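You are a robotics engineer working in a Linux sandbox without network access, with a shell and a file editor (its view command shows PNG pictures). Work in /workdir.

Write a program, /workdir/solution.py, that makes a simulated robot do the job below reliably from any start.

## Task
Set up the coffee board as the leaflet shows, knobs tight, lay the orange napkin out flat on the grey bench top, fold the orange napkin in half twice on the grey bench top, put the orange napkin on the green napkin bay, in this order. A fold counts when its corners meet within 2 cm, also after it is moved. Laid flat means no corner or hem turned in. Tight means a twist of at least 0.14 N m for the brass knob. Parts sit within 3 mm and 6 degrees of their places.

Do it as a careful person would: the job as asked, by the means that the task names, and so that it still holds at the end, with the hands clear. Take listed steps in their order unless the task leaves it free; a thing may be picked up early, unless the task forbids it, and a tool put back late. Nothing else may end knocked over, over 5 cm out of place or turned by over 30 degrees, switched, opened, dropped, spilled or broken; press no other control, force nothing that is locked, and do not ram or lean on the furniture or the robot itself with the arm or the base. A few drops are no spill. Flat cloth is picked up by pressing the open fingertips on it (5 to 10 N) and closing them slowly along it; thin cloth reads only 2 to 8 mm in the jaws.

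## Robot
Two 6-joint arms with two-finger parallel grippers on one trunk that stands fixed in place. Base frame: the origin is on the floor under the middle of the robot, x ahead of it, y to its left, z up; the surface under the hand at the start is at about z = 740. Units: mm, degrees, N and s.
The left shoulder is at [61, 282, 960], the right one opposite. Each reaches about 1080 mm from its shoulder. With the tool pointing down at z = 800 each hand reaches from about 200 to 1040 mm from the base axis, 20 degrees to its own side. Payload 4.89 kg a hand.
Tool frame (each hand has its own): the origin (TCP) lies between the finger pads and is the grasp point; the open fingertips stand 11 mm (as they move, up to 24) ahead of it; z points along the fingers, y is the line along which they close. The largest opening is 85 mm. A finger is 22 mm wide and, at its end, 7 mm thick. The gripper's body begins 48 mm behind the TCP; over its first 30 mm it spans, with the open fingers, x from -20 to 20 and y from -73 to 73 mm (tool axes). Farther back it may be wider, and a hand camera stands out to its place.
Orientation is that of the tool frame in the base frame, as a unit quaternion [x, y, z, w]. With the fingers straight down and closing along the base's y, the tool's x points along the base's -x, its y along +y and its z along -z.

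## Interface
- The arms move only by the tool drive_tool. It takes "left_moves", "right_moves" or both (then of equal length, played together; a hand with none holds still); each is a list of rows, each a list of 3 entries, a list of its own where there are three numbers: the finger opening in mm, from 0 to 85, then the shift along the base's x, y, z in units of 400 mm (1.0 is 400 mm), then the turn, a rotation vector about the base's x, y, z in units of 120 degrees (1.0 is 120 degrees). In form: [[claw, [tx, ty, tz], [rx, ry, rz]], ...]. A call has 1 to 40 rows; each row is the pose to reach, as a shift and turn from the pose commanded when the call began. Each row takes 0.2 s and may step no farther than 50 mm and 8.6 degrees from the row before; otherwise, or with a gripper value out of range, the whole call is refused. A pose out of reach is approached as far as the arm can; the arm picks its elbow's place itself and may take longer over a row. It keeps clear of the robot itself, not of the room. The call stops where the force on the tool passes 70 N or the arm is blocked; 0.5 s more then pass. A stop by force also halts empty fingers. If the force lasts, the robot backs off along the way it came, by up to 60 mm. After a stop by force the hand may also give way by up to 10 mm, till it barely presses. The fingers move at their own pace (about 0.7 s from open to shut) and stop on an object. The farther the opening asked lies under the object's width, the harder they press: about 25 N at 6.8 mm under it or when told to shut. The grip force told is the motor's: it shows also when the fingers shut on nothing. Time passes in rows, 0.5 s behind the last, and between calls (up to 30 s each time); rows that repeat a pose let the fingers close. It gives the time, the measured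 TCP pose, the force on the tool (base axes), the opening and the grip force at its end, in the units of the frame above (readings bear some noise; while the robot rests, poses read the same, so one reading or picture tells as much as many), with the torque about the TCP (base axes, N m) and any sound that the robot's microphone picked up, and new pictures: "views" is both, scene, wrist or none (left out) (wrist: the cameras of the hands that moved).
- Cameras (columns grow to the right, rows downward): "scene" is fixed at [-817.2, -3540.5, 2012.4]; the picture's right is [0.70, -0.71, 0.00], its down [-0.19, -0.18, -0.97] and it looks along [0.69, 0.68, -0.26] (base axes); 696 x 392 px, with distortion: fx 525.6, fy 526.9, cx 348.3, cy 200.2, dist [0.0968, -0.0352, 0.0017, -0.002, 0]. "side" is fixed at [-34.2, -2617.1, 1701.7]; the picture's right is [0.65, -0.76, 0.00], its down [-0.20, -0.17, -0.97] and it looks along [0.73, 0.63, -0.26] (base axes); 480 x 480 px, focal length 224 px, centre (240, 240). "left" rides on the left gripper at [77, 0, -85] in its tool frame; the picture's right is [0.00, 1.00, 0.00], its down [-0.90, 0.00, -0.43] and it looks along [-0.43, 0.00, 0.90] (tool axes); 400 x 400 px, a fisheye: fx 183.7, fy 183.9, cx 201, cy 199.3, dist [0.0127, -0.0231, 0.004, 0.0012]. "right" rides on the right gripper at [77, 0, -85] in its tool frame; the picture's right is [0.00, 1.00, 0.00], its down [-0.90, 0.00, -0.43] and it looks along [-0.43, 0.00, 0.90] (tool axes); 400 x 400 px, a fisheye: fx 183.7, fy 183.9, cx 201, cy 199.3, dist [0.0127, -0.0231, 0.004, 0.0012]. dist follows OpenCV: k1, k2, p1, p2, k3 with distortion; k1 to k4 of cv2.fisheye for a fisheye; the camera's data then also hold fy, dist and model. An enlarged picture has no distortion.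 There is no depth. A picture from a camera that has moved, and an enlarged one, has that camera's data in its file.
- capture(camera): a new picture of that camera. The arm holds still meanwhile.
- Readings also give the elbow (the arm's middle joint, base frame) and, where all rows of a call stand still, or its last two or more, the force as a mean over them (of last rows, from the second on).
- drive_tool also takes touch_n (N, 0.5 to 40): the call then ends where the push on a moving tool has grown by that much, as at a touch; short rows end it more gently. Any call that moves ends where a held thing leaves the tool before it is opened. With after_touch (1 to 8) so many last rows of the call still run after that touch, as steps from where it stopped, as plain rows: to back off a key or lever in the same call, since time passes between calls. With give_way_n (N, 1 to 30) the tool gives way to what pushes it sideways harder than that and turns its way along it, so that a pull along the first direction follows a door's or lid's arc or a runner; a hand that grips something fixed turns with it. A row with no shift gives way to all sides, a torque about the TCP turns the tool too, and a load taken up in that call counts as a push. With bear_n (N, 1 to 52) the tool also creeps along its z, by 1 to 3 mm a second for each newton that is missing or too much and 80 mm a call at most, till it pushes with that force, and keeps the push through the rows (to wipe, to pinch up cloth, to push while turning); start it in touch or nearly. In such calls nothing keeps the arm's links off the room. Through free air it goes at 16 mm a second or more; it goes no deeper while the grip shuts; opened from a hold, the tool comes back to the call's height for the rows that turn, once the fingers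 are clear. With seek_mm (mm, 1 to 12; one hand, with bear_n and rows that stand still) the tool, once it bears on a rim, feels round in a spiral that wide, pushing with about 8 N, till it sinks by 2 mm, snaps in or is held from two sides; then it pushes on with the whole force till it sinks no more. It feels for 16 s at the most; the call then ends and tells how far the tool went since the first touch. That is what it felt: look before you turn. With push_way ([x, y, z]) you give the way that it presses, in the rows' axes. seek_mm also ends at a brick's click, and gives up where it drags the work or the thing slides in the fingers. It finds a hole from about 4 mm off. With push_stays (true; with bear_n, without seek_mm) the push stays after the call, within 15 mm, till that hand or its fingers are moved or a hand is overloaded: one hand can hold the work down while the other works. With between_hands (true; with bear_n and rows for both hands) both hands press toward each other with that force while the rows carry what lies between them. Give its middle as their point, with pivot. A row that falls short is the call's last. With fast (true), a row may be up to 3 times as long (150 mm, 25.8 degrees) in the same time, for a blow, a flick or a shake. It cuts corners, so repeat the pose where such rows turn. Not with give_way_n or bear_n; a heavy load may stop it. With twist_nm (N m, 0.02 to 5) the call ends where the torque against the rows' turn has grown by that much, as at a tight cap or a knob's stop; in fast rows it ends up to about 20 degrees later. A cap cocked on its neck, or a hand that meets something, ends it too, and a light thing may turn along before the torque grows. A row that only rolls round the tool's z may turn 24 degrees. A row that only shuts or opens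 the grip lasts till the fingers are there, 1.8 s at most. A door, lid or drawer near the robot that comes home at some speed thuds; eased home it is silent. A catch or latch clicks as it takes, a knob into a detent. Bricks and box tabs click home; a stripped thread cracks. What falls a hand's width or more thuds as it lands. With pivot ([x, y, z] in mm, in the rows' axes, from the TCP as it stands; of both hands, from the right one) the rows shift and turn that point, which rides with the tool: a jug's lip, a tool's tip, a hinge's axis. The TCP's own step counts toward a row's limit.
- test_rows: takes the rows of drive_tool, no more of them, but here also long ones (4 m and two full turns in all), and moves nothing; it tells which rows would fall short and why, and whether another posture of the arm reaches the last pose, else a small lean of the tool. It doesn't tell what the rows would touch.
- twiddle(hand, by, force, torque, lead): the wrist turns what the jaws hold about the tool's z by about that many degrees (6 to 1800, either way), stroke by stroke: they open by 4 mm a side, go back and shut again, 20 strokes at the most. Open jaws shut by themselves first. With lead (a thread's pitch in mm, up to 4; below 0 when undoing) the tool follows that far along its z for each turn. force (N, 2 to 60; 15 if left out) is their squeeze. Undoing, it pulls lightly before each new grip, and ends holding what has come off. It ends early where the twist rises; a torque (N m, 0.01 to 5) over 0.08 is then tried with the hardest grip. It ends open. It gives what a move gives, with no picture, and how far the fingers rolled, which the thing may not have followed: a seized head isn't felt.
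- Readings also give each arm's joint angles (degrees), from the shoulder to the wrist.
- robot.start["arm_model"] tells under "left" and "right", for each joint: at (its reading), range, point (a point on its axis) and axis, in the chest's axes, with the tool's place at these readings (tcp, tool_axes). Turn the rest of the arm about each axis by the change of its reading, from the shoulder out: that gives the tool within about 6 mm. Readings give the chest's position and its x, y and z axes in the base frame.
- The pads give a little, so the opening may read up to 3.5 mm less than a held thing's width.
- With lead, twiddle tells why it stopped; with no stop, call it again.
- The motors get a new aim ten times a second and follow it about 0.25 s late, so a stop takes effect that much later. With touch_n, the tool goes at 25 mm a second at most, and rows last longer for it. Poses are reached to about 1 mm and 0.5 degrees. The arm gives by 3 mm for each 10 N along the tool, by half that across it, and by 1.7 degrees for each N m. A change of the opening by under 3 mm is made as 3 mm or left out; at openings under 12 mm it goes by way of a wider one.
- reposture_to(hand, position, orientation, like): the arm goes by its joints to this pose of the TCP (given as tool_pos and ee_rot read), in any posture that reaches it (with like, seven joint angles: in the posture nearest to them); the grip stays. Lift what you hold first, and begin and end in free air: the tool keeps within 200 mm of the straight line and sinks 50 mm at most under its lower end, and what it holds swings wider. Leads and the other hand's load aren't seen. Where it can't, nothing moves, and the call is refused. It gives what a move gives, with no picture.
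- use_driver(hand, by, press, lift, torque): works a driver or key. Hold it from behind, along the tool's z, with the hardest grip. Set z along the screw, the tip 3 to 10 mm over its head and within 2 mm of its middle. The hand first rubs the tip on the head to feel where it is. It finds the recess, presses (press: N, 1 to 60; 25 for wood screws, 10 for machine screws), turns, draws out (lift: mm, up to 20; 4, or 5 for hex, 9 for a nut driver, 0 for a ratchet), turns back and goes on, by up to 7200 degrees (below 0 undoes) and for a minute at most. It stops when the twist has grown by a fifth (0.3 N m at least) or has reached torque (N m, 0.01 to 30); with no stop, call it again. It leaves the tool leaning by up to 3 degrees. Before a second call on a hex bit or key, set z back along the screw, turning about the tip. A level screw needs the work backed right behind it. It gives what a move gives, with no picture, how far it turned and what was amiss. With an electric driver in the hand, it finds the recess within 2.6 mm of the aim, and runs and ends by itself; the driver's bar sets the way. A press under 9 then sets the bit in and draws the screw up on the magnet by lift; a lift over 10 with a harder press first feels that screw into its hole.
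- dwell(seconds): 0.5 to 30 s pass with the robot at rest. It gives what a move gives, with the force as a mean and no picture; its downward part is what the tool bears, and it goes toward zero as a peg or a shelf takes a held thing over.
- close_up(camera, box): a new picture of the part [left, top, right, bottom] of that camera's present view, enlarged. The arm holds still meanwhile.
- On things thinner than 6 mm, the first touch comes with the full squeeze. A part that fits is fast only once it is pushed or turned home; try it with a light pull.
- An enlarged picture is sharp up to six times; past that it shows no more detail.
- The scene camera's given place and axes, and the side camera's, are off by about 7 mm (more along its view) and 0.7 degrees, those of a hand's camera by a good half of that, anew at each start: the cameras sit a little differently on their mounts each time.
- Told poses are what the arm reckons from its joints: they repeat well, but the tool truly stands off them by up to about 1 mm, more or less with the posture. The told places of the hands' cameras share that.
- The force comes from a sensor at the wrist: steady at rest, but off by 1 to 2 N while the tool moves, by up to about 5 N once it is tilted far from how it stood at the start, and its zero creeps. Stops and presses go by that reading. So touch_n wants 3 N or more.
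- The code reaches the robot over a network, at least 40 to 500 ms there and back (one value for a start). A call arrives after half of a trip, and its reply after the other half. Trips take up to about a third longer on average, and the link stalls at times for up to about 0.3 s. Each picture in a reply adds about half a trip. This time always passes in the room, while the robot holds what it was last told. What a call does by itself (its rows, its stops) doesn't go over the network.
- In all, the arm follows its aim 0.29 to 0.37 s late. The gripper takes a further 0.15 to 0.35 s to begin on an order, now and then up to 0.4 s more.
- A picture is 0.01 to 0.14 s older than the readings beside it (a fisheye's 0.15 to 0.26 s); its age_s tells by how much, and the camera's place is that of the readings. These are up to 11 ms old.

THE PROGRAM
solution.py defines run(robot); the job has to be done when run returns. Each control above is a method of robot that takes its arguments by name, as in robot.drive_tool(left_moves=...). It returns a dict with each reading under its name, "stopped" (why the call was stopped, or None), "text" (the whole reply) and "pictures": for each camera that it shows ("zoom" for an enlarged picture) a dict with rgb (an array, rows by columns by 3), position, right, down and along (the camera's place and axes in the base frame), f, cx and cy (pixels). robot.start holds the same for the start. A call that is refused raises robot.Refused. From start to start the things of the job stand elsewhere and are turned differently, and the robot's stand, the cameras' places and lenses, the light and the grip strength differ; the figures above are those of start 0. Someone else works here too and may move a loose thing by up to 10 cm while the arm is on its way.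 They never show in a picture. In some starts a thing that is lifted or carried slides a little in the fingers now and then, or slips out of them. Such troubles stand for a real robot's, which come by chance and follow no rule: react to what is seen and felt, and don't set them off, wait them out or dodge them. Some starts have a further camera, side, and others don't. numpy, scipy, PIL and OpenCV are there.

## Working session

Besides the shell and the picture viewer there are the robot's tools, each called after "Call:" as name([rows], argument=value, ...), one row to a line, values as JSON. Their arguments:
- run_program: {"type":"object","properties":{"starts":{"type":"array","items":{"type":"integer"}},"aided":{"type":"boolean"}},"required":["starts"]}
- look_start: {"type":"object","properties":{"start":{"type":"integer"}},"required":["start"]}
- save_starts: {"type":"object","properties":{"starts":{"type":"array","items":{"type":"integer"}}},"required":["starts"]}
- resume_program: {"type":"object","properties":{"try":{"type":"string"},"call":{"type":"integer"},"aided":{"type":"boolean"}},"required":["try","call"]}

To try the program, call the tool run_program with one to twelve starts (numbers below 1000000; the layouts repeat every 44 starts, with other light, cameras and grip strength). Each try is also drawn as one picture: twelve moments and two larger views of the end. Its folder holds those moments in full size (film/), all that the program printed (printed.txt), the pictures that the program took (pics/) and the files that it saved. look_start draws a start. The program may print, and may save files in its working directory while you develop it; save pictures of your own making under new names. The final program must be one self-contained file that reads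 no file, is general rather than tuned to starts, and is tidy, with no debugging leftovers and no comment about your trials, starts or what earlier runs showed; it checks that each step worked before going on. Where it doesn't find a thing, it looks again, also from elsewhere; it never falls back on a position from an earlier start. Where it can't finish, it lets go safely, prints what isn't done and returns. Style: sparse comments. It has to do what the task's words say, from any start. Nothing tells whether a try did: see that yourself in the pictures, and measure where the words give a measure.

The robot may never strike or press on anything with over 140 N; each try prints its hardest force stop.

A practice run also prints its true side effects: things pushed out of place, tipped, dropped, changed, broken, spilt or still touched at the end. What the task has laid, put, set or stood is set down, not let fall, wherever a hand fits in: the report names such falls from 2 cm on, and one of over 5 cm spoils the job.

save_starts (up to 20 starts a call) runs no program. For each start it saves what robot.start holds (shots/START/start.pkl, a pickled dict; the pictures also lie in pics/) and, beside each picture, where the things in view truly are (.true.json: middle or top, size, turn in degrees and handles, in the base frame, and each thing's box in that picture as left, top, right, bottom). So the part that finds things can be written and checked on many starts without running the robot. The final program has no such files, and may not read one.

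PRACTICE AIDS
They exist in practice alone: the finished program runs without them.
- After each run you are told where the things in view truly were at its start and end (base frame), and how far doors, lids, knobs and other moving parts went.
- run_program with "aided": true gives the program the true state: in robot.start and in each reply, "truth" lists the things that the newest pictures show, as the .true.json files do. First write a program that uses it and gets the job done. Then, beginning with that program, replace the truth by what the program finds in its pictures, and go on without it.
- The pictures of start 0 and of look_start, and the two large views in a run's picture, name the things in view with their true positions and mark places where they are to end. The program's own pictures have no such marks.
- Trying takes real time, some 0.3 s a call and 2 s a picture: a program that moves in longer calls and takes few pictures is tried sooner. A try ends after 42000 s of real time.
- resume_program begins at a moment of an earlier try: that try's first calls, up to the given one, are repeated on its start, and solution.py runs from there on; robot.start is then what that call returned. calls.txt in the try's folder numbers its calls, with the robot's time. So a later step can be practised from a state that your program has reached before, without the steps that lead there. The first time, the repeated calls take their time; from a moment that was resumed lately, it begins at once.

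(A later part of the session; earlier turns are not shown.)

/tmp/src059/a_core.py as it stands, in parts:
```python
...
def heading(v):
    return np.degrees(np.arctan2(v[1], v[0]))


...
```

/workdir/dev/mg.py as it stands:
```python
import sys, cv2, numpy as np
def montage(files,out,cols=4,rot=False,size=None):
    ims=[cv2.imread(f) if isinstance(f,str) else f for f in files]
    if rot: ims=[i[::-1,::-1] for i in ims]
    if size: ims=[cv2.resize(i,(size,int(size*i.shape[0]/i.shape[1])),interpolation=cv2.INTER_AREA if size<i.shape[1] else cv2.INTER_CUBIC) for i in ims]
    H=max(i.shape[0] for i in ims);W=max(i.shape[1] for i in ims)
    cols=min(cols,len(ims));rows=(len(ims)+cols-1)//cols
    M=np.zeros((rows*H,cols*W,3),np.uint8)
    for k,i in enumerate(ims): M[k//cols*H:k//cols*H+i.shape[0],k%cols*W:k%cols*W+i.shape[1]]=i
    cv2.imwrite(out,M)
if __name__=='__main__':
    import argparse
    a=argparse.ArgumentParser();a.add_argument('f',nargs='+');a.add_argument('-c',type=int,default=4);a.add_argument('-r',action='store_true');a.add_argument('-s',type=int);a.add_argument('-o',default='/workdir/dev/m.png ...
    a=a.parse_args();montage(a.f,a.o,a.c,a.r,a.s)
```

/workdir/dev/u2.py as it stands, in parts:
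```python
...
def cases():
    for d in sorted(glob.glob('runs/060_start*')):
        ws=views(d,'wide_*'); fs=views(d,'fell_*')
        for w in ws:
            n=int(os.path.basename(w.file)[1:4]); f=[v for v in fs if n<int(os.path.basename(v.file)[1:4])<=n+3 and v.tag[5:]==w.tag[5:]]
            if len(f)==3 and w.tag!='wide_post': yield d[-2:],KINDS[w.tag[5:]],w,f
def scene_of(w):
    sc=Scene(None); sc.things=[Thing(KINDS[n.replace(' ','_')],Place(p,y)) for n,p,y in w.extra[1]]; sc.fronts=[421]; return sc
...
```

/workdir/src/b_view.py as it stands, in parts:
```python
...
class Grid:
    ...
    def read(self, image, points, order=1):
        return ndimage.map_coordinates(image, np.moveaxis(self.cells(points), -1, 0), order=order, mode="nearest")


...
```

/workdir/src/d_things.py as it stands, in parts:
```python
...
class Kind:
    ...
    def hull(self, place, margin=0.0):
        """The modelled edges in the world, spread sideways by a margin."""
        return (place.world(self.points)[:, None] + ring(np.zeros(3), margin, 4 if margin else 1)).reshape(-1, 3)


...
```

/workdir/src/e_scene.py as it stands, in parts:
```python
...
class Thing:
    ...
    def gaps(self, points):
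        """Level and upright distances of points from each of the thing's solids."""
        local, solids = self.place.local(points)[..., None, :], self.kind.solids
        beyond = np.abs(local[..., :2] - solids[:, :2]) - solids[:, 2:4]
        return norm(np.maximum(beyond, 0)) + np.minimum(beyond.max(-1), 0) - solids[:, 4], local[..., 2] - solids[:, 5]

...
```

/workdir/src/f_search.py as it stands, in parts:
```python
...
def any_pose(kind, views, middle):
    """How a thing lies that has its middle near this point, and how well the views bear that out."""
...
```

```bash
cd /workdir && cat src/e_scene.py src/f_moves.py
```

```text
# ---------------------------------------------------------------- what stands where

class Thing:
    """A thing in its place; seat is its place on the board once it is fitted, held its place in the hand."""

    def __init__(self, kind, place):
        self.kind, self.place, self.seat, self.held, self.gripped = kind, place, None, None, None

    def gaps(self, points):
        """Level and upright distances of points from each of the thing's solids."""
        local, solids = self.place.local(points)[..., None, :], self.kind.solids
        beyond = np.abs(local[..., :2] - solids[:, :2]) - solids[:, 2:4]
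        return norm(np.maximum(beyond, 0)) + np.minimum(beyond.max(-1), 0) - solids[:, 4], local[..., 2] - solids[:, 5]

    def silhouette(self, view):
        return cv2.convexHull(np.clip(view.project(self.place.world(self.kind.shell)), -4000, 4000).astype(np.int32))


def body(hand, pos, turn, opening):
    """Points on the underside of the hand and wrist."""
    half, end = opening / 2, tip(opening)
    finger = np.array([(11, half, end), (11, half + 7, end), (11, half + 13, end - 6), (13, half + 14, end - 38),
                       (15, half + 33, end - 47), (15, half + 32, end - 62), (14, 61 + half / 4.5, end - 85)])
    points = [finger * [x, y, 1] for x in (1, 0, -1) for y in (1, -1)]
    points += [dots((-20, 20), (-20, 0, 20), -48), dots((-56, -40, 66, 82), (-15, 0, 15), -84),
               dots((96,), (-14, 14), -105), ring(-102 * UP, 38), ring(-190 * UP, 45, 8)]
    rot = frame(*turn)
    joint, wrist = hand.posture(pos, rot)[3], pos - rot.apply(hand.length * UP)
    shell = np.r_[ring(-35 * UP, 55, 6), [-68 * UP]]
    return np.concatenate([rot.apply(np.concatenate(points)) + pos, joint + shell, (joint + wrist) / 2 + shell])


def doubt(kind, shift=2.0, turn=3.0, rise=0.0, lean=0.0):
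    return [shift, shift, rise, lean, lean, turn if kind.period else 0]


def borne_out(kind, place, view, expected):
    """Whether the picture shows the thing there; colours fade in the hand's shadow, so edges do for a known one."""
    edges, colours = support(kind.edges, place, view), colouring(kind, place, view)
    log('   check', kind.name, place.pos, round(place.yaw, 1), edges, colours)  #dev
    keep(kind.name.replace(' ', '_'), view, (place.pos, place.rot.as_quat()))  #dev
    if kind is LEAFLET:
        return edges > 0.4 and edges + colours > 0.95
    if kind is POST:
        return edges > 0.66
    return edges > 0.61 and (expected or colours > 0.3) or kind is KNOB and min(edges, colours) > 0.44


def by_handle(view, pos):
    """The mug's likely places: turned to where its handle shows redder than what lies to either side."""
    yaws = np.arange(0, 360, 2.0)
    loop = np.array([(r, z) for r in (35, 38, 41) for z in (50.5, 16.5)] + [(44, 48), (44, 19)] + [(45.7, z) for z in range(24, 45, 5)])
    points = pos + loop[:, 1:] * UP + way(yaws - 90)[:, None] * loop[:, :1]
    colours = view.sample(view.project(points)) / view.hand.white
    red = (colours[..., 0] - colours[..., 1]) / (colours[..., 0] + colours[..., 1] + 0.1)
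    climb = (view.eye - points) * ((60 - loop[:, 1]) / (view.eye[2] - points[..., 2]))[..., None]
    seen = view.shows(points) & np.all([norm((points + s * climb - pos)[..., :2]) > 30 for s in np.linspace(0, 1, 6)], 0)
    sides = [np.roll(red, by, 0) for by in (-7, 7)]
    contrast = (np.clip(red - (np.maximum(*sides) + np.mean(sides, 0)) / 2, -0.1, 0.3) * seen).sum(1) / np.maximum(seen.sum(1), 6)
    log('   handle', yaws[contrast.argmax()], contrast.max(), np.sort(contrast[np.abs(wrap(yaws - yaws[contrast.argmax()])) > 15])[-1])  #dev
    return [Place(pos, yaws[contrast.argmax()] + by) for by in (0, -4, 4) if contrast.max() > 0.06]


def pinpoint(hand, kind, guess, reach, expected=False, view=None):
    """The exact place of a thing that should stand near the guess, or None."""
    turns = range(0, 360, 45) if kind is MUG else (0,)
    view = view or close_up(hand, [kind.hull(guess * Place(np.zeros(3), turn), reach / 2 + 3) for turn in turns])
    if guess.lean > 12 or kind.upright is not kind:
        place = fit(kind.edges, guess, [view], [1.5, 1.5, 0.3, 0.5, 0.5, 2], axes=Place(kind.middle(guess)))
        keep('lying', view, (place.pos, place.rot.as_quat(), kind.name))  #dev
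        log('   lying', place.pos - guess.pos, support(kind.edges, place, view))  #dev
        return place if support(kind.edges, place, view) > 0.4 else None
    extent = norm(kind.points[:, :2]).max()
    pitch = max(1.0, extent / 70)
    corners = view.lift(view.project(kind.hull(guess, reach + 14)), BENCH)
    corners = np.clip(corners, guess.pos - 500, guess.pos + 500)
    chart = Chart(view, Grid(corners.min(0), corners.max(0), pitch))
    spread = np.degrees(min(reach / extent, 0.75))
    yaws = guess.yaw + np.linspace(-spread, spread, 9) if kind.period else [guess.yaw]
    _, place = chart.search(kind, Grid.around(guess.pos, reach, pitch), guess.pos[2], yaws, 1)[0]
    slack, reaches = doubt(kind, lean=1.0 * (kind is POST)), np.array([2, 1.2, 0.7, 0.5]) * pitch

    def best(starts):
        return max((fit(kind.edges, start, [view], slack, reaches) for start in starts),
                   key=lambda place: support(kind.edges, place, view), default=None)

    place = best([place, Place(guess.pos, guess.yaw)])
    if kind is MUG:
        place = best(by_handle(view, place.pos))
    if kind is LID and guess.pos[2] > BENCH + 20:
        slack = doubt(kind, rise=0.5, lean=3)
        place = best([place, guess] + [Place(place.pos + 3 * UP, Rot.from_rotvec(8 * axis, degrees=True))
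                                       for axis in ring(np.zeros(3), 1, 6) if guess.lean < 3])
    return place if place and borne_out(kind, place, view, expected) else None


class Scene:
    AREA = Grid((400, -480), (1120, 880), 3.0)

    def __init__(self, bot):
        self.bot, self.things, self.cloth, self.fronts = bot, [], np.zeros((0, 3)), []
        self.napkin, self.hems = None, 0.0  # the napkin's middle, and the way that its loose corners point

    @property
    def front(self):
        if not self.fronts:
            raise Trouble("the bench's front edge was not found")
        return np.median(self.fronts)

    @property
    def centre(self):
        """About the middle of the bench top."""
        return np.array([self.front + 357, self.one(BOARD).place.pos[1] - 200, BENCH])

    def all(self, kind):
        return [thing for thing in self.things if thing.kind.upright is kind]

    def one(self, kind):
        if not self.all(kind):
            raise Trouble(f"the {kind.name} was not found")
        return self.all(kind)[0]

    def move_board(self, place):
        self.one(BOARD).place = place
        for thing in self.things:
            if thing.seat is not None:
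                thing.place = place * thing.seat

    def missing(self):
        return [kind for kind, count in COUNTS.items() if len(self.all(kind)) < count]

    def room(self, spots, skip=()):
        """Level distance of bench spots from the nearest thing, the napkin and the front edge."""
        gaps = [thing.gaps(spots)[0].min(-1) for thing in self.things if thing not in skip]
        if len(self.cloth):
            gaps.append(norm(spots[..., None, :2] - self.cloth[:, :2]).min(-1) - 12)
        return np.min(gaps + [spots[..., 0] - self.front - 25], 0)

    def room_for(self, thing, spots, yaw):
        """The gap that would be left round the thing if it stood at these spots."""
        centres, radius = thing.kind.discs
        return self.room(spots[..., None, :] + spin(yaw).apply(centres), [thing]).min(-1) - radius

    def crowding(self, points, skip=()):
        """How tight it is for points that come straight down to these places; infinite if they would touch."""
        if points[:, 2].min() < BENCH + 0.8:
            return np.inf
        cost = 0.0
        for thing in self.things:
            if thing not in skip and norm(thing.place.pos - points[0]) < thing.kind.radius + 380:
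                level, upright = thing.gaps(points)
                gap = np.maximum(level, 4 * upright).min()
                cost += np.inf if gap < 2.5 else np.exp(-gap / 8)
        low = points[points[:, 2] < BENCH + 50]
        if len(low) and len(self.cloth):
            cost += 0.4 * np.exp(-norm(low[:, None, :2] - self.cloth[:, :2]).min() / 15)
        return cost

    def headroom(self, points, skip=(), margin=18):
        """By how much the points must be raised to pass over everything near them."""
        need = BENCH + 75 - points[..., 2].min()
        for thing in self.things:
            if thing not in skip:
                level, upright = thing.gaps(points)
                need = max(need, np.where(level < margin, margin - upright, -np.inf).max())
        return need

    def open_to(self, view, points, skip=()):
        """Which points the picture shows, with no known thing before or behind them."""
        hidden = np.zeros(view.rgb.shape[:2], np.uint8)
        for thing in self.things:
            if thing not in skip:
                cv2.fillConvexPoly(hidden, thing.silhouette(view), 255)
        return view.shows(points) & (view.sample(view.project(points), cv2.dilate(hidden, np.ones((5, 5)))) == 0)

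    def note_cloth(self, view):
        """Brings what is known of the napkin's place up to date."""
        grid = Grid(self.AREA.low - 40, (1000, 700), 4.0)
        points = grid.points(BENCH + 4)
        orange = self.open_to(view, points) & (likeness(view.tones(points), "orange") > 0.5)
        labels, _ = ndimage.label(ndimage.binary_opening(orange, iterations=2))
        areas = np.bincount(labels[labels > 0], minlength=1) * grid.pitch ** 2
        kept = self.cloth[~self.open_to(view, self.cloth)] if len(self.cloth) else self.cloth
        self.cloth = np.r_[kept, points[::3, ::3][(areas[labels] > 3000)[::3, ::3]]]

    def note_front(self, view):
        """Finds the bench's front edge: the first long straight edge on the way to the robot."""
        xs, ys = np.arange(380.0, 580, 2), np.arange(-200.0, 200, 8) + view.eye[1]
        best = []
        for slope in np.linspace(-0.08, 0.08, 9):
            points = np.stack(np.broadcast_arrays(xs[:, None] + slope * (ys - ys.mean()), ys, BENCH), -1)
            step = norm(ndimage.gaussian_filter1d(view.tones(points), 1.0, axis=0, order=1))
            sharp = step - ndimage.median_filter(step, (11, 1)) > 0.012
            best.append((sharp & view.shows(points)).sum(1) / np.maximum(view.shows(points).sum(1), 25))
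        share = np.max(best, 0)
        lines = xs[share > 0.75]
        if len(lines):
            self.fronts.append(lines[lines > lines.max() - 10].mean())

    def taken(self, kind, place, view):
        """Whether a likely place is merely a known thing, or a drawing on the leaflet."""
        for thing in self.things:
            if kind is LEAFLET:
                if thing.kind is BOARD and thing.place.local(place.pos)[1] < 105:
                    return True
            elif thing.kind is LEAFLET:
                if cv2.pointPolygonTest(thing.silhouette(view), view.project(place.pos).tolist(), False) > 0:
                    return True
            elif thing.gaps(place.pos)[0].min() < 5 and not (thing.kind is HOLDER and place.pos[2] > BENCH + 3):
                return True
        return False

    def scan(self, hand, kinds=COUNTS):
        """Looks for whatever is still missing in what the hand's camera sees now."""
        view = picture(hand)
        if hand.white is None:
            balance(view)
        keep('scan', view)  #dev
        chart = Chart(view, Grid(self.AREA.low - 40, (1300, 930), 2.0))
        for kind in [kind for kind in self.missing() if kind in kinds]:
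            yaws = np.arange(-115, -64, 5.0) if kind in (BOARD, LEAFLET) else [0.0] if kind is POST else None
            found = chart.search(kind, self.AREA, yaws=yaws, most=8)
            if kind is POST:
                found = [(1, holder.place * Place((x, 0, 6))) for holder in self.all(HOLDER) for x in (-28, 28)] + found
            found = [place for score, place in found if score > 0.15 and not self.taken(kind, place, view)]
            for guess in found[:COUNTS[kind] + 1 + 2 * (kind is POST)]:
                if kind in self.missing() and not self.taken(kind, guess, view) and view.shows(kind.hull(guess)).mean() > 0.6:
                    place = pinpoint(hand, kind, guess, 6 if guess.pos[2] > BENCH else 14)
                    if place is not None and not self.taken(kind, place, view):
                        self.things.append(Thing(kind, place))
        self.note_cloth(view)
        if hand.mount.any():
            self.note_front(view)


# ---------------------------------------------------------------- moving about

def within_reach(hand, pos, turn):
    pos = np.array(pos, float)
    for _ in range(80):
        if hand.posture(pos, frame(*turn))[0] > 4:
            break
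        pos += 5 * unit(at(hand.base - pos, 0)) * (1 if norm((pos - hand.base)[:2]) > 600 else -1)
    return pos


def guarded(reply):
    if reply["stopped"]:
        raise Trouble(f"a move was stopped: {reply['stopped']}")


def way_to(scene, hand, goal, turn, opening=None, load=None):
    """Stops that lead up, across and down to the goal, no higher than the things on the way demand."""
    start, goal = hand.pos, np.asarray(goal, float)
    turn = hand.unwound(start, hand.turn, goal, (list(turn) + [0.0, 0.0])[:3])
    level = 0.0
    for s in np.linspace(0, 1, int(max(norm((goal - start)[:2]) / 15, np.abs(turn - hand.turn).max() / 10)) + 2):
        pos, lean = at(start + (goal - start) * s, 900), hand.turn + (turn - hand.turn) * s
        points = body(hand, pos, lean, max(hand.width, opening or 0))
        if load is not None:
            points = np.r_[points, load.kind.hull(Place(pos, frame(*lean)) * load.held)]
        level = max(level, 900 + scene.headroom(points, [load]))
    high = [at(start, max(level, start[2])), at(goal, max(level, goal[2]))]
    return [(within_reach(hand, high[0], hand.turn),), (within_reach(hand, high[1], turn), turn, opening), (goal,), (None,), (None,)]


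def travel(scene, hand, goal, turn, opening=None, load=None):
    guarded(hand.go(*way_to(scene, hand, goal, turn, opening, load)))


def park(scene, hand):
    """Takes a hand out of the other's way."""
    spot = np.array([430.0, 90 + hand.side * 560, 1010.0])
    if norm(hand.pos - spot) > 30:
        travel(scene, hand, spot, (0, 0), 85)


def look_over(scene, hand, spot, yaw=0.0, z=1080.0):
    """Holds the camera high over a spot, or as near to that as the arm reaches."""
    park(scene, hand.other)
    turn = (yaw, np.interp(spot[0], (600, 700), (0, 10)))
    travel(scene, hand, within_reach(hand, at(spot, z) + 60 * way(yaw), turn), turn, 85)


def calibrate(scene, hand):
    """Finds how the camera really sits on the hand, from several views of the board."""
    board = scene.one(BOARD)
    park(scene, hand.other)
    middle, views = board.place.world([93, 0, 16]), []
    for yaw, offset in ((0, (-40, 60, 290)), (75, (10, 70, 190)), (150, (-70, 30, 240)), (-75, (-30, -110, 230)),
                        (0, (20, -90, 180)), (-150, (-90, -10, 210))):
        pos = within_reach(hand, middle + offset, (yaw, 0))
        if hand.reaches(pos, (yaw, 0), 0):
            travel(scene, hand, pos, (yaw, 0), 85)
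            views.append(close_up(hand, ring(middle, 125)))
            keep('cal', views[-1])  #dev
    place = fit(BOARD.edges, board.place, views, [8, 8, 0, 0, 0, 2], (9, 7, 5, 4, 3, 2, 1.2, 0.8, 0.5), mount=True)
    log('calibrated', hand.name, hand.mount, place.pos, place.yaw, np.array([support(BOARD.edges, place, v) for v in views]))  #dev
    if np.median([support(BOARD.edges, place, view) for view in views]) < 0.7:
        hand.mount = np.zeros(6)
        return False
    board.place = place
    return True


def find_all(scene, kinds=COUNTS):
    """Looks from one place after another until none of these kinds is missing."""
    left, right = scene.bot.hands
    spots = [(left, (700, 300), 0), (right, (780, -120), 0), (left, (600, 560), 20), (right, (620, -150), -20),
             (left, (620, 80), -20), (right, (850, 0), 50), (right, (850, -300), -50), (left, (800, 620), 40),
             (left, (520, 300), 0), (left, (560, 720), 0), (right, (520, -50), 0)]
    for hand, spot, yaw in spots:
        if not set(kinds) & set(scene.missing()):
            break
        look_over(scene, hand, spot, yaw)
        scene.scan(hand, kinds)
    log('missing', [k.name for k in scene.missing() if k in kinds])  #dev


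def survey(scene):
    scene.bot.together(*[[(at(hand.pos, max(hand.pos[2], 1060)), None, 85)] for hand in scene.bot.hands])
    find_all(scene, [BOARD, LEAFLET])
    for hand, spots in zip(scene.bot.hands, ([(580, 200), (580, 500)], [(580, -60), (800, -120)])):
        if not any(calibrate(scene, hand) for _ in range(2)):
            raise Trouble(f"the {hand.name} camera could not be checked against the board")
        for spot in spots:
            look_over(scene, hand, spot)
            scene.scan(hand, [kind for kind in COUNTS if hand.side < 0 or kind not in (HOLDER, POST, KNOB)])
    find_all(scene)
```

```bash
cd /workdir && cat src/d_things.py src/j_job.py && cat dev/u2.py dev/u4.py
```

```text
# ---------------------------------------------------------------- the things

class Kind:
    """A kind of thing: its edges, coloured spots, solids (x, y, half x, half y, rounding, top) and grip."""

    def __init__(self, name, edges, spots, solids, period=0, grip=None):
        self.name, self.edges, self.period = name, edges, period
        self.upright, self.fallen, self.leans, self.mark = self, self, (0,), None
        self.spots = {tone: np.array(points, float) for tone, points in spots.items()}
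        self.solids = np.array(solids, float)
        self.width, self.depth, self.sides = grip or (None, None, None)
        self.height = self.solids[:, 5].max()
        self.radius = (norm(np.abs(self.solids[:, :2]) + self.solids[:, 2:4]) + self.solids[:, 4]).max()
        self.points = np.concatenate([edge(400 * (way(a) + UP))[::3, 0] for edge in edges for a in (40, 160, 280)])
        half = self.solids[0, 2:4]
        self.discs = (dots(np.linspace(-1, 1, 3) * (half[0] - half[1]), (0,), 0), half[1] * 2 ** 0.5) if half.any() \
            else ([(0, 0, 0)], self.radius)
        corners = way(np.arange(22.5, 360, 45))[:, :2]
        self.shell = np.array([at(solid[:2] + np.sign(c) * solid[2:4] + 1.08 * solid[4] * c, z)
                               for solid in self.solids for c in corners for z in (0, solid[5])])

    def middle(self, place):
        return place.world(self.height / 2 * UP)

    def hull(self, place, margin=0.0):
        """The modelled edges in the world, spread sideways by a margin."""
        return (place.world(self.points)[:, None] + ring(np.zeros(3), margin, 4 if margin else 1)).reshape(-1, 3)


def pot(name, outer, height, foot, spots, depth):
    edges = [rim(outer, height), rim(outer - 3, height), flank(foot, 2, outer, height - 2), rim(foot, 0, wall=1)]
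    return Kind(name, edges, spots, [(0, 0, 0, 0, outer, height)], grip=(2 * outer, depth, None))


def page(s, t):
    """A point of the leaning leaflet, from its lower right corner."""
    return np.array([s, t * np.sin(np.radians(30)), 0.8 + t * np.cos(np.radians(30))])


SOCKETS = [(35, 48), (150, 48)]
WELLS = {"mug": (92.5, 48, 30), "sugar pot": (32, -58, 24), "milk pot": (96, -58, 22), "glass": (158, -58, 19)}
BAY = np.array([-98.0, 0.0, 8.0])

BOARD = Kind("board",
             [*oblong((195, 100), 16), bar((-9, -88, 16), (-9, 88, 16)),
              *[rim(r, 16, (x, y)) for x, y, r in WELLS.values()],
              *[edge for socket in SOCKETS for edge in oblong((10.4, 10.4), 27, socket)]],
             {"green": dots((-165, -98, -30), (-65, 65), 8), "wood": dots((5, 65, 125, 185), (-90, -10, 90), 16)},
             [(93, 0, 102, 100, 0, 16), (-191, 0, 4, 100, 0, 16), (-98, 95, 90, 5, 0, 16), (-98, -95, 90, 5, 0, 16),
              *[(x, y, 10.4, 10.4, 0, 27) for x, y in SOCKETS]], 360)
LEAFLET = Kind("leaflet",
               [*[bar(page(-151.7, t), page(-17.2, t)) for t in (0, 10.7, 80)],
                *[bar(page(s, 12), page(s, 78)) for s in (0, -17.2, -88.4, -151.7)]],
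               {"green": [page(s, t) for s in (-140, -100) for t in (23, 68)] + [page(-268, 54)],
                "pale": [page(s, t) for s in (-7, -162, -310) for t in (25, 75)]},
               [(-210, 110 + t / 2, 210, 110 - t / 2, 0, (t + 18) * 1.74) for t in range(0, 150, 15)], 360)
HOLDER = Kind("post holder", oblong((50, 25), 24, foot=0),
              {"wood": dots((-43, 0, 43), (-18, 18), 24), "plain": dots((-66, 66), (0,), 24) + [(0, 38, 24), (0, -38, 0)]},
              [(0, 0, 50, 25, 0, 24)], 180, (50, 6, (0,)))
STUD = [flank(2.9, 121, 2.9, 128), rim(2, 130)]
POST = Kind("post", [*oblong((7, 7), 110, foot=0), flank(2.9, 113, 2.9, 127), rim(2, 130)],
            {"dark": [(0, 0, z) for z in (30, 45, 60, 75, 90, 105)], "brass": [(0, 0, z) for z in (114, 120, 126)]},
            [(0, 0, 7, 7, 0, 110), (0, 0, 0, 0, 3, 130)], 90, (14, 78, (0, 90)))
BRIDGE = Kind("bridge", [*oblong((70, 34), 10), rim(23.2, 10), rim(3.8, 10, (57.5, 0)), rim(3.8, 10, (-57.5, 0))],
              {"brown": dots((-62, -35, 35, 62), (-24, 24), 10), "plain": dots((-8, 8), (0,), 5)},
              [(0, 0, 70, 34, 0, 10)], 180, (68, 1.5, (0,)))
KNOB = Kind("knob", [rim(10.6, 15.5), rim(10.8, 0, wall=1), flank(10.8, 1, 10.8, 13)],
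            {"brass": ring(12 * UP, 5, 6), "plain": ring(8 * UP, 20, 6)}, [(0, 0, 0, 0, 11, 17)], 0, (21.5, 3, None))
HANDLE = [np.array(p, float) for p in ((0, -31, 51), (0, -42, 50), (0, -45.7, 44), (0, -45.7, 23))]
MUG = Kind("mug", [rim(29, 60), rim(26, 60), flank(29, 2, 29, 58), rim(29, 0, wall=1),
                   tube(*HANDLE[:2], 2.8), tube(*HANDLE[2:], 2.8)],
           {"red": np.r_[ring(60 * UP, 27.5, 8), dots((0,), (-34, -37, -40, -43, -45), 50)], "plain": ring(60 * UP, 12, 4)},
           [(0, 0, 0, 0, 29, 60), (0, -38, 0, 9, 3, 52)], 360, (58, 38, (35, 45, 60, 90, 120, 135, 145)))
DRIPPER = Kind("dripper", [rim(37, 62), rim(34, 62), flank(24.5, 34, 35.4, 60), rim(29, 11.5, wall=1)],
               {"pale": np.r_[ring(62 * UP, 35.5, 8), ring(62 * UP, 20, 4)]}, [(0, 0, 0, 0, 37, 62)], 0, (73.5, 48, None))
FILTER = Kind("filter", [rim(38, 44.8), rim(27.4, 44.8), rim(38, 42, wall=1)],
              {"black": ring(45 * UP, 33, 8), "brass": ring(45 * UP, 17, 6)}, [(0, 0, 0, 0, 38, 45)], 0, (76, 36, None))
LID = Kind("lid", [rim(23.9, 10.2), rim(23.9, 6.6, wall=1), flank(7, 12, 7, 22)],
           {"brown": np.r_[ring(10 * UP, 17, 8), [(0, 0, 15)]], "plain": ring(8 * UP, 34, 6)},
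           [(0, 0, 0, 0, 24, 11), (0, 0, 0, 0, 7, 24)], 0, (14, 13, None))
SUGAR = pot("sugar pot", 23, 40, 23, {"dim": ring(40 * UP, 12, 6), "plain": ring(40 * UP, 21.5, 8)}, 14)
MILK = pot("milk pot", 21, 55, 21, {"black": ring(55 * UP, 14, 8), "plain": ring(55 * UP, 19.5, 8)}, 28)
GLASS = pot("glass", 21, 62, 18, {"blue": np.r_[ring(62 * UP, 19.5, 8), ring(45 * UP, 9, 4)]}, 36)
COUNTS = {BOARD: 1, LEAFLET: 1, HOLDER: 1, BRIDGE: 1, FILTER: 1, MUG: 1, GLASS: 1, DRIPPER: 1, LID: 1, MILK: 1, SUGAR: 1,
          KNOB: 2, POST: 2}


def falls(kind, leans, tone, profile, mark):
    """Gives the kind its leans at rest and its look from any side; mark is the circle that tells its ends apart."""
    radii, heights = np.array(profile, float).T
    spots = [ring(z * UP, 0.8 * np.interp(z, heights, radii), 6) for z in kind.height * np.array([0.1, 0.45, 0.8])]
    kind.fallen = Kind(kind.name, [lathe(profile, mark)], {tone: np.concatenate(spots)},
                       [(0, 0, 0, 0, kind.radius, kind.height)], grip=(kind.width, kind.depth + 3, None))
    kind.fallen.upright, kind.leans, kind.mark = kind, leans, mark


falls(KNOB, (0, 86, 180), "gleam", [(10.8, 0.1), (10.8, 15.9)], (3.6, 0))
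falls(MUG, (0, 90), "red", [(28.8, 0.2), (28.8, 59.9)], (26.3, 60))
falls(SUGAR, (0, 90), "grey", [(23, 0.5), (23, 39.9)], (19.8, 40))
falls(MILK, (0, 90), "grey", [(21, 0.7), (21, 54.8)], (17.8, 55))
falls(GLASS, (0, 87), "blue", [(17.8, 0.5), (21, 61.8)], (18, 62))
falls(FILTER, (0, 56), "brass", [(10, 0), (28.5, 42), (38, 42), (38, 44.8)], (27.4, 44.8))
falls(DRIPPER, (0, 81, 60), "grey", [(22, 0), (22, 11.5), (29, 11.5), (29, 16), (19, 16), (37, 62)], (34, 62))
POST.leans = (0, 90, 78)


def resting(kind, lean):
    """The thing's place with its middle over the origin, leaning toward x."""
    tipped = Place(np.zeros(3), Rot.from_euler("y", lean, degrees=True))
    return Place(-at(kind.middle(tipped), tipped.world(kind.points)[:, 2].min() * (lean > 0)), tipped.rot)


class Chart:
    """One picture laid out on the bench's level, for sweeping a model over it."""

    def __init__(self, view, grid, seen=None):
        self.view, self.grid = view, grid
        points = grid.points(BENCH)
        self.seen = (view.shows(points) if seen is None else seen).astype(np.float32)
        self.tones = view.tones(points)
        slopes = [ndimage.gaussian_filter(self.tones * [1, 0.8, 0.8], (0.8, 0.8, 0), order=order)
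                  for order in ((1, 0, 0), (0, 1, 0))]
        across = [np.minimum(norm(slopes[0] * c + slopes[1] * s) / 0.1, 1.5) for c, s, _ in way(np.arange(4) * 45.0)]
        self.layers = {k: cv2.dilate(np.clip(across[k] - across[k - 2], 0, 1).astype(np.float32), np.ones((3, 3)))
                       * self.seen for k in range(4)}

    def layer(self, key):
        if key not in self.layers:
            self.layers[key] = likeness(self.tones, key).astype(np.float32) * self.seen
        return self.layers[key]

    def sweep(self, keys, offsets, region):
        """The mean of the layers at the offsets, for a thing standing at each cell of the region."""
        eye, total, count = self.view.eye, 0, 0
        for key, offset in zip(keys, offsets):
            scale = (eye[2] - BENCH) / (eye[2] - offset[2])
            row, column = self.grid.cells(eye[:2] + (region.low + offset[:2] - eye[:2]) * scale)
            step = scale * region.pitch / self.grid.pitch
            matrix = np.array([[step, 0, column], [0, step, row]])
            value, seen = [cv2.warpAffine(image, matrix, region.shape[::-1], flags=cv2.WARP_INVERSE_MAP)
                           for image in (self.layer(key), self.seen)]
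            total, count = total + value, count + seen
        return total / np.maximum(count, 0.7 * len(offsets))

    def search(self, kind, region, z=BENCH, yaws=None, most=4, lean=0):
        """The likeliest places of a thing of this kind, best first."""
        yaws = np.arange(0, 360 if lean % 180 else kind.period or 1, 15.0) if yaws is None else yaws
        rest = resting(kind, lean)
        narrow = max(region.shape) * region.pitch < 100
        eye = self.view.eye - region.place(np.array(region.shape) / 2, 0) if narrow else np.array([0, 0.01, 1e4])
        scores = []
        for yaw in yaws:
            place = Place(z * UP, yaw) * rest
            pairs = place.world(np.concatenate([edge(place.local(eye)) for edge in kind.edges]))
            pairs = pairs[::len(pairs) // 50 + 1]
            flat = (pairs - eye) / (eye[2] - pairs[..., 2:])
            turns = np.round(heading((flat[:, 1] - flat[:, 0]).T) / 45 + 2).astype(int) % 4
            score = 0.1 + self.sweep(turns, pairs[:, 0], region)
            for tone, points in kind.spots.items():
                score = score * (0.1 + 0.9 * self.sweep([tone] * len(points), place.world(points), region))
            scores.append(cv2.GaussianBlur(score, (3, 3), 0))
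        best = np.max(scores, 0)
        peaks = np.argwhere(best >= ndimage.maximum_filter(best, int(24 / region.pitch) | 1))
        peaks = sorted(map(tuple, peaks), key=lambda cell: -best[cell])[:most]
        return [(best[cell], Place(region.place(cell, z), yaws[np.argmax([s[cell] for s in scores])]) * rest) for cell in peaks]


def colouring(kind, place, view):
    """How well the worst of the thing's colours shows."""
    shares = []
    for tone, points in kind.spots.items():
        points = place.world(points)
        seen = view.shows(points)
        shares.append((likeness(view.tones(points), tone) * seen).sum() / max(seen.sum(), 0.5 * len(seen)))
    return min(shares)


# ---------------------------------------------------------------- the whole job

def move_holder(scene, rests):
    """Stands the empty post holder on the handiest of these places; tells where it was taken from."""
    holder, origin, tilts = scene.one(HOLDER), None, (0, 15, 30)
    for _ in range(6):
        options = [(*pairing(HOLDER, grips(scene, hand, holder, holder.place, tilts), grips(scene, hand, holder, rest, tilts)), hand, rest)
                   for hand in scene.bot.hands for rest in rests]
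        _, *turns, hand, rest = min(options, key=lambda option: option[0], default=(0, None, None))
        if not turns:
            break
        try:
            park(scene, hand.other)
            if take(scene, hand, holder, turns[0]):
                origin = origin or holder.place
                set_down(scene, hand, holder, rest, turns[1][0])
                holder.place = pinpoint(hand, HOLDER, holder.place, 8, True) or holder.place
                log('holder at', holder.place.pos, holder.place.yaw, 'for', rest.pos, rest.yaw, 'from', origin.pos, origin.yaw)  #dev
                if norm(holder.place.pos - rest.pos) < 15:
                    return origin
        except Trouble as trouble:
            log(' trouble', trouble)  #dev
            make_safe(scene, hand, holder)
    raise Lost("the post holder could not be moved")


def clear_bench(scene):
    """Sets the post holder aside if it stands where the napkin is to lie; tells where it stood."""
    holder, line = scene.one(HOLDER), scene.front + 350
    look_over(scene, scene.bot.right, holder.place.pos - [60, 0, 0])
    scene.note_cloth(picture(scene.bot.right))
    place = pinpoint(scene.bot.right, HOLDER, holder.place, 12, True)
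    if place is None:
        refind(scene, holder)
    else:
        holder.place = place
    depth = np.ptp(holder.place.world(HOLDER.shell)[:, 0]) / 2
    if holder.place.pos[0] - depth > line:
        return None
    spots = [at((line + depth + 10, holder.place.pos[1] - by), BENCH) for by in range(0, 250, 50)]
    return move_holder(scene, [Place(spot, holder.place.yaw) for spot in spots if scene.room_for(holder, spot, holder.place.yaw) > 15])


def let_go(scene):
    """Lowers whatever a hand still holds until it bears, opens the hand and takes it up."""
    for hand in scene.bot.hands:
        if hand.claw <= hand.width - 0.7 and hand.pos[2] < 1150:
            hand.go((at(hand.pos, BENCH + 30),), step=5, touch_n=5)
        hand.grip(min(hand.width + 16, 85))
        hand.go((at(hand.pos, max(hand.pos[2], 1000)),), (None, (0, 0), 85), step=20)


def run(robot):
    scene, home = Scene(Bot(robot)), None
    undone = ["setting up the coffee board", "laying the napkin flat, folding it and putting it on its bay"]
    try:
        survey(scene)
        set_up_board(scene)
        board_done(scene)  #dev
        undone.pop(0)
        home = clear_bench(scene)
        fold_and_stow(scene)
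        log('NAPKIN DONE', scene.bot.now['time'])  #dev
        undone.pop(0)
    except (Trouble, Lost) as reason:
        log('TROUBLE', repr(reason))  #dev
        print(f"Not done: {'; '.join(undone)} ({reason}).")
        let_go(scene)
    try:
        if home is not None:
            scene.cloth = np.zeros((0, 3))
            move_holder(scene, [home])
        for hand in scene.bot.hands:
            park(scene, hand)
    except (Trouble, Lost) as reason:
        log('TROUBLE', repr(reason))  #dev
        print(f"Not done: tidying up ({reason}).")
        let_go(scene)
exec(open('/workdir/dev/lib.py').read())
import time
def cases():
    for d in sorted(glob.glob('runs/060_start*')):
        ws=views(d,'wide_*'); fs=views(d,'fell_*')
        for w in ws:
            n=int(os.path.basename(w.file)[1:4]); f=[v for v in fs if n<int(os.path.basename(v.file)[1:4])<=n+3 and v.tag[5:]==w.tag[5:]]
            if len(f)==3 and w.tag!='wide_post': yield d[-2:],KINDS[w.tag[5:]],w,f
def scene_of(w):
    sc=Scene(None); sc.things=[Thing(KINDS[n.replace(' ','_')],Place(p,y)) for n,p,y in w.extra[1]]; sc.fronts=[421]; return sc
if __name__=='__main__':
  for d,kind,w,fs in sorted(cases(),key=lambda c:c[1].name):
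    t=time.time(); shape,leans=FALLEN[kind]; sc=scene_of(w); c=np.array(w.extra[0]['centre'])
    chart=Chart(w,Grid.around(w.eye,330,2.0)); found=[]
    for lean in leans: found+=chart.search(shape,Grid.around(w.eye,220,3.0),most=8,lean=lean)
    found=[(s,p,norm(p.world(kind.height/2*UP)-c)) for s,p in sorted(found,key=lambda f:-f[0])]
    found=[f for f in found if not sc.taken(kind,Place(f[1].world(kind.height/2*UP)),w) or f[2]<25]
    print(d,kind.name,w.extra[0]['tilt'],'off',round(norm((c-w.eye)[:2])),[(round(float(s),2),round(p.lean),round(e)) for s,p,e in found[:4]],round(time.time()-t,1))
__name__='x'
exec(open('/workdir/dev/u2.py').read())
exec(open('/workdir/dev/k7.py').read().split('\nif __name__')[0].split("exec(open('/workdir/dev/lib.py').read())")[-1]) if 0 else None
class R: pass
for d,kind,w,fs in sorted(cases(),key=lambda c:c[1].name):
    c=np.array(w.extra[0]['centre'])+[5,-4,0]; t=time.time()
    log=lambda *a:None
    s,p=any_pose(kind.fallen,fs,c)
    r=R(); r.start=pickle.load(open(f'/workdir/shots/{d}/start.pkl','rb')); sc=scene_of(w); sc.bot=Bot(r); sc.fronts=[471 if d in('36','37') else 421]
    th=Thing(kind.fallen,p); sc.things.append(th); t1=time.time()
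    try: a,b,h,rest=righting(sc,th,sc.one(BOARD).place); o=(h.name,np.round(a),np.round(b),rest.pos.round(),round(rest.lean))
    except Lost: o='LOST'
    print(d,kind.name,c.round(),round(s,2),round(p.lean),round(heading(p.axis)),*o,round(t1-t,1),round(time.time()-t1,1))
```

```bash
cd /workdir && cat src/a_core.py && cat dev/devhead.py dev/full.py
```

```text
"""Sets up the coffee board, then flattens, folds and stows the napkin, by wrist cameras and touch."""
import itertools
import re

import cv2
import numpy as np
from scipy import ndimage, optimize
from scipy.spatial.transform import Rotation as Rot

UP = np.array([0.0, 0.0, 1.0])
DOWN = Rot.from_quat([0, 1, 0, 0])
LENS = np.array([77.0, 0.0, -85.0])
BENCH = 740.0


class Trouble(Exception):
    """A step did not work, but may if it is tried again."""


class Lost(Exception):
    """The job cannot be finished."""


# ---------------------------------------------------------------- geometry

def norm(v):
    return np.linalg.norm(v, axis=-1)


def unit(v):
    v = np.asarray(v, float)
    return v / (norm(v)[..., None] + 1e-12)


def wrap(angle, period=360.0):
    return (angle + period / 2) % period - period / 2


def heading(v):
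    return np.degrees(np.arctan2(v[1], v[0]))


def way(angle):
    a = np.radians(angle)
    return np.stack([np.cos(a), np.sin(a), np.zeros_like(a)], -1)


def at(p, z):
    return np.array([p[0], p[1], z], float)


def spin(angle):
    return Rot.from_euler("z", angle, degrees=True)


def frame(yaw, tilt=0.0, roll=0.0):
    """Tool orientation: the camera faces yaw, and the fingers lean that way by tilt."""
    return spin(yaw) * Rot.from_euler("y", -tilt, degrees=True) * DOWN * spin(roll)


# ---------------------------------------------------------------- arms

def tip(opening):
    """How far the fingertips stand ahead of the TCP."""
    return np.sqrt(57.15 ** 2 - (opening / 2 - 5) ** 2) - 32.2


class Hand:
    def __init__(self, bot, name):
        self.bot, self.name = bot, name
        self.side = 1 if name == "left" else -1
        model = bot.now["arm_model"][name]
        point, axis = np.array(model["point"]), np.array(model["axis"])
        self.base = point[0] + np.array(bot.now["chest position"])
        flat = point - np.outer(point @ axis[1], axis[1])
        self.span = norm(flat[3] - flat[1]) + norm(flat[4] - flat[3])
        self.offset = abs((point[6] - point[0]) @ axis[1])
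        self.link = abs((point[6] - point[5]) @ axis[5])
        self.length = abs((np.array(model["tcp"]) - point[5]) @ axis[6])
        self.turn = np.array([heading(self.rot.apply([-1, 0, 0])), 0.0, 0.0])
        self.claw = 85.0
        self.mount, self.white = np.zeros(6), None

    @property
    def pos(self):
        return np.array(self.bot.now[self.name + "_tool_pos"], float)

    @property
    def rot(self):
        return Rot.from_quat(self.bot.now[self.name + "_ee_rot"])

    @property
    def width(self):
        return self.bot.now[self.name + "_gripper_width"]

    @property
    def force(self):
        return np.array(self.bot.now[self.name + "_contact_force"], float)

    @property
    def other(self):
        return self.bot.right if self.side > 0 else self.bot.left

    def posture(self, pos, rot):
        """Reach to spare (mm), last joint's angle, wrist's side bend and the first wrist joint's place."""
        x, _, z = rot.as_matrix().T
        wrist = pos - self.length * z - self.base
        swing = heading(wrist) + self.side * np.degrees(np.arcsin(min(1.0, self.offset / norm(wrist[:2]))))
        ahead, across = way(swing), way(swing + 90)
        link = unit(np.cross(z, across))
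        joint = wrist - self.link * link
        stretch = np.hypot(joint @ ahead, joint[2])
        roll = np.degrees(np.arctan2(np.cross(-link, x) @ z, -link @ x))
        bend = np.degrees(np.arcsin(z @ across))
        return min(self.span - stretch, stretch - 230), roll, bend, self.base + joint - (joint @ across) * across

    def reaches(self, pos, turn, spare=6.0):
        slack, roll, bend, _ = self.posture(np.asarray(pos, float), frame(*turn))
        return slack > spare and abs(roll) < 170 and abs(bend) < 62

    def unwound(self, start, turn0, pos, turn):
        """The yaw to turn to, counted the way round that the last joint allows."""
        best = None
        for extra in (0, 360, -360):
            goal = np.array([turn0[0] + wrap(turn[0] - turn0[0]) + extra, turn[1], turn[2]])
            rolls = [self.posture(start + (pos - start) * s, frame(*(turn0 + (goal - turn0) * s)))[1]
                     for s in np.linspace(0, 1, 9)]
            worst = np.abs(np.degrees(np.unwrap(np.radians(rolls)))).max()
            if best is None or worst < best[0] - 1:
                best = (worst, goal)
        return best[1]

    def plan(self, stops, step=48.0, rows=None):
        """Rows through the stops; a stop is (position, turn or None, opening or None)."""
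        pos, turn, out = self.pos, self.turn.copy(), []
        lag = (self.rot * frame(*turn).inv()).as_rotvec()
        for k, stop in enumerate(stops):
            goal, aim, claw = (list(stop) + [None, None])[:3]
            goal = pos if goal is None else np.asarray(goal, float)
            aim = turn if aim is None else self.unwound(pos, turn, goal, (list(aim) + [0.0, 0.0])[:3])
            self.claw = self.claw if claw is None else float(np.clip(claw, 0, 85))
            change = np.abs(aim - turn)
            upright = max(abs(aim[1]), abs(turn[1])) < 1e-6 and norm(goal - pos) < 1e-6 and not lag.any()
            angle = np.hypot(change[0] + change[2], change[1]) + np.degrees(norm(lag))
            n = int(max(1, np.ceil(norm(goal - pos) / step), np.ceil(angle / (22 if upright else 8.3))))
            n = rows[k] if rows else n
            for s in np.arange(1, n + 1) / n:
                out.append((self.claw, pos + (goal - pos) * s,
                            Rot.from_rotvec(lag * (1 - s)) * frame(*(turn + (aim - turn) * s))))
            pos, turn, lag = goal, aim, np.zeros(3)
        self.turn = turn
        return out

    def go(self, *stops, step=48.0, **options):
        return self.bot.drive({self: self.plan(stops, step)}, **options)

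    def shift(self, by, rows=1, claw=None, **options):
        """A straight move counted from the commanded pose, for use in contact."""
        self.claw = self.claw if claw is None else float(np.clip(claw, 0, 85))
        moves = [[self.claw, list(np.asarray(by, float) * k / rows / 400), [0, 0, 0]] for k in range(1, rows + 1)]
        return self.bot.call("drive_tool", **{self.name + "_moves": moves}, **options)

    def grip(self, claw):
        self.shift([0, 0, 0], 2, claw)
        return self.width


class Bot:
    def __init__(self, robot):
        self.robot, self.now = robot, dict(robot.start)
        self.left, self.right = Hand(self, "left"), Hand(self, "right")
        self.hands = (self.left, self.right)

    def call(self, name, **arguments):
        try:
            reply = getattr(self.robot, name)(**arguments)
        except self.robot.Refused as refusal:
            raise Trouble(f"the robot refused {name}: {refusal}") from refusal
        self.now.update(reply)
        trace(self, name, arguments, reply)  #dev
        return reply

    def drive(self, plans, **options):
        """Plays planned rows of one or both hands, in as few calls as the limits allow."""
        base = {hand: (hand.pos, hand.rot) for hand in plans}
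        total, first = max(len(rows) for rows in plans.values()), 0
        while True:
            moves, last = {hand: [] for hand in plans}, first
            while last < total and last - first < 40:
                rows = {hand: rows[min(last, len(rows) - 1)] for hand, rows in plans.items()}
                turns = {hand: (row[2] * base[hand][1].inv()).as_rotvec(degrees=True) for hand, row in rows.items()}
                if max(norm(t) for t in turns.values()) > 168:
                    break
                for hand, row in rows.items():
                    moves[hand].append([row[0], list((row[1] - base[hand][0]) / 400), list(turns[hand] / 120)])
                last += 1
            reply = self.call("drive_tool", **{hand.name + "_moves": rows for hand, rows in moves.items()}, **options)
            if last >= total or reply["stopped"]:
                return reply
            base = {hand: rows[min(last, len(rows)) - 1][1:] for hand, rows in plans.items()}
            first = last

    def together(self, left, right, step=48.0, **options):
        """Both hands pass their stops at the same moments."""
        counts = []
        for k in range(1, len(left) + 1):
            lengths = []
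            for hand, stops in zip(self.hands, (left, right)):
                kept = hand.turn, hand.claw
                before = len(hand.plan(stops[:k - 1], step))
                hand.turn, hand.claw = kept
                lengths.append(len(hand.plan(stops[:k], step)) - before)
                hand.turn, hand.claw = kept
            counts.append(max(lengths))
        return self.drive({self.left: self.left.plan(left, rows=counts),
                           self.right: self.right.plan(right, rows=counts)}, **options)


# ---- dev only
import time as _time, pickle as _pickle
_T0=[None]
def log(*a):
    with open('log.txt','a') as f:
        with np.printoptions(precision=2,suppress=True,linewidth=200): print(*[round(x,2) if isinstance(x,float) else x for x in a],file=f)
_N=[0]
def trace(bot,name,args,reply):
    _N[0]+=1
    if _T0[0] is None: _T0[0]=_time.time()
    hs=[h for h in bot.hands if h.name+'_moves' in args or args.get('hand')==h.name or args.get('camera')==h.name]
    o={k:v for k,v in args.items() if not k.endswith('_moves')}
    extra=[l for l in reply['text'].split('\n') if not l.startswith(('time','left_','right_','chest','left joints','right joints'))]
    with open('trace.txt','a') as f:
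        print(_N[0],f"t={bot.now['time']} rt={_time.time()-_T0[0]:.0f}",name,o,*[f"{h.name} {h.pos.tolist()} w={h.width} F={h.force.tolist()}" for h in hs if name!='close_up'],'STOP:'+str(reply['stopped']) if reply.get('stopped') else '',extra if name!='close_up' else '',file=f)
def true(bot,name):
    t=bot.now.get('truth'); 
    if t is None: return []
    t=t['things'] if isinstance(t,dict) else t
    return [x for x in t if x['name']==name]
# ---- end dev
_K=[0]
def keep(tag,v,extra=None):
    _K[0]+=1
    with open(f'v{_K[0]:03d}_{tag}.pkl','wb') as f:
        _pickle.dump(dict(tag=tag,hand=v.hand.name,data=dict(v.data),tool=(v.tool[0],v.tool[1].as_quat(),v.tool[2]),extra=extra,mount=v.hand.mount,white=v.hand.white,call=_N[0]),f)
_NM={'coffee board':'board','coffee dripper':'dripper','mesh filter':'filter','enamel mug':'mug','sugar pot':'sugar pot','milk pot':'milk pot','small water glass':'glass','sugar pot lid':'lid','stand bridge':'bridge','stand post':'post','brass knob':'knob','post holder':'post holder','leaflet':'leaflet'}
def versus(bot,name,place):
    t=bot.now.get('truth')
    if t is None: return ''
    t=t['things'] if isinstance(t,dict) else t
    c=[x for x in t if _NM.get(x['name'])==name and 'centre' in x]
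    if not c: return 'no truth'
    x=min(c,key=lambda x:norm(np.array(x['centre'])-place.pos)); p=at(x['centre'],x['foot_top_z'][0])
    if name=='mug': p=p-10.5*way(x['yaw']-90)
    return f"[err {np.round(place.pos-p,1).tolist()} yaw {wrap(place.yaw-x['yaw'],90 if name=='post' else 180):.1f} truetilt {x['tilt']}]"
import traceback
_run=run
def run(robot):
    _CAP[0]=1700
    try: _run(robot)
    except Exception as e: log('CRASH',traceback.format_exc()[-900:] if not isinstance(e,Capped) else 'capped')
```

```bash
cd /workdir && cat > dev/u5.py <<'EOF'
__name__='x'
exec(open('/workdir/dev/u2.py').read())
class R: pass
out=[]
for d,kind,w,fs in sorted(cases(),key=lambda c:c[1].name):
    c=np.array(w.extra[0]['centre'])+[5,-4,0]
    if (d,kind.name) not in (('29','dripper'),('29','milk pot'),('34','milk pot'),('31','mug'),('31','knob'),('42','knob')): continue
    s,p=any_pose(kind.fallen,fs,c)
    sc=scene_of(w)
    print(d,kind.name,w.extra[0]['centre'],w.extra[0]['tilt'],round(s,2),round(p.lean),round(heading(p.axis)))
    for t in sc.things:
        g=t.gaps(kind.fallen.hull(p))[0].min()
        if g<40: print('    near',t.kind.name,round(g))
    for i,v in enumerate(fs[:2]): cv2.imwrite(f'/tmp/f_{d}_{kind.name[:3]}{i}.png',v.rgb[...,::-1] if v.rgb.dtype==np.uint8 else (v.rgb[...,::-1]*255).astype(np.uint8))
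EOF
python3 dev/u5.py; python3 dev/mg.py /tmp/f_*.png -c 4 -s 330
```

```text
   poses [588. 331. 774.] [(0.27, 12, 62), (0.81, 58, 44), (0.81, 58, 44)] flipped 0.15 colour 1.0
29 dripper [583.0, 335.0, 774.0] 58 0.81 58 44
    near board -26
    near filter -20
   poses [1039.   -6.  748.] [(0.82, 4, 42), (0.51, 79, -167), (0.81, 4, 48)] flipped 0.64 colour 0.9444444444444444
31 knob [1034.0, -2.0, 748.0] 180 0.82 4 42
   poses [639. -98. 751.] [(0.67, 17, -168), (0.84, 87, -116), (0.64, 22, -176)] flipped 0.66 colour 0.6666666666666666
31 knob [634.0, -94.0, 751.0] 86 0.84 87 -116
   poses [1128.  -37.  751.] [(0.35, 11, -158), (0.56, 87, 86), (0.33, 161, 143)] flipped 0.54 colour 0.840811328282432
42 knob [1123.0, -33.0, 751.0] 86 0.56 87 86
    near leaflet 21
   poses [595. 137. 768.] [(0.24, 6, 22), (0.95, 70, -7)] flipped 0.81 colour 0.9459329852982172
29 milk pot [590.0, 141.0, 768.0] 70 0.95 70 -7
    near board -6
    near glass -2
   poses [520.  40. 761.] [(0.35, 11, -176), (0.78, 91, 36)] flipped 0.74 colour 0.7746541291948349
34 milk pot [515.0, 44.0, 761.0] 90 0.78 91 36
    near glass 18
   poses [537. 388. 763.] [(0.31, 12, 114), (0.68, 91, 0)] flipped 0.62 colour 0.8646802069648865
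31 mug [532.0, 392.0, 763.0] 90 0.68 91 0
    near board 31
    near filter -36
    near dripper 19
```

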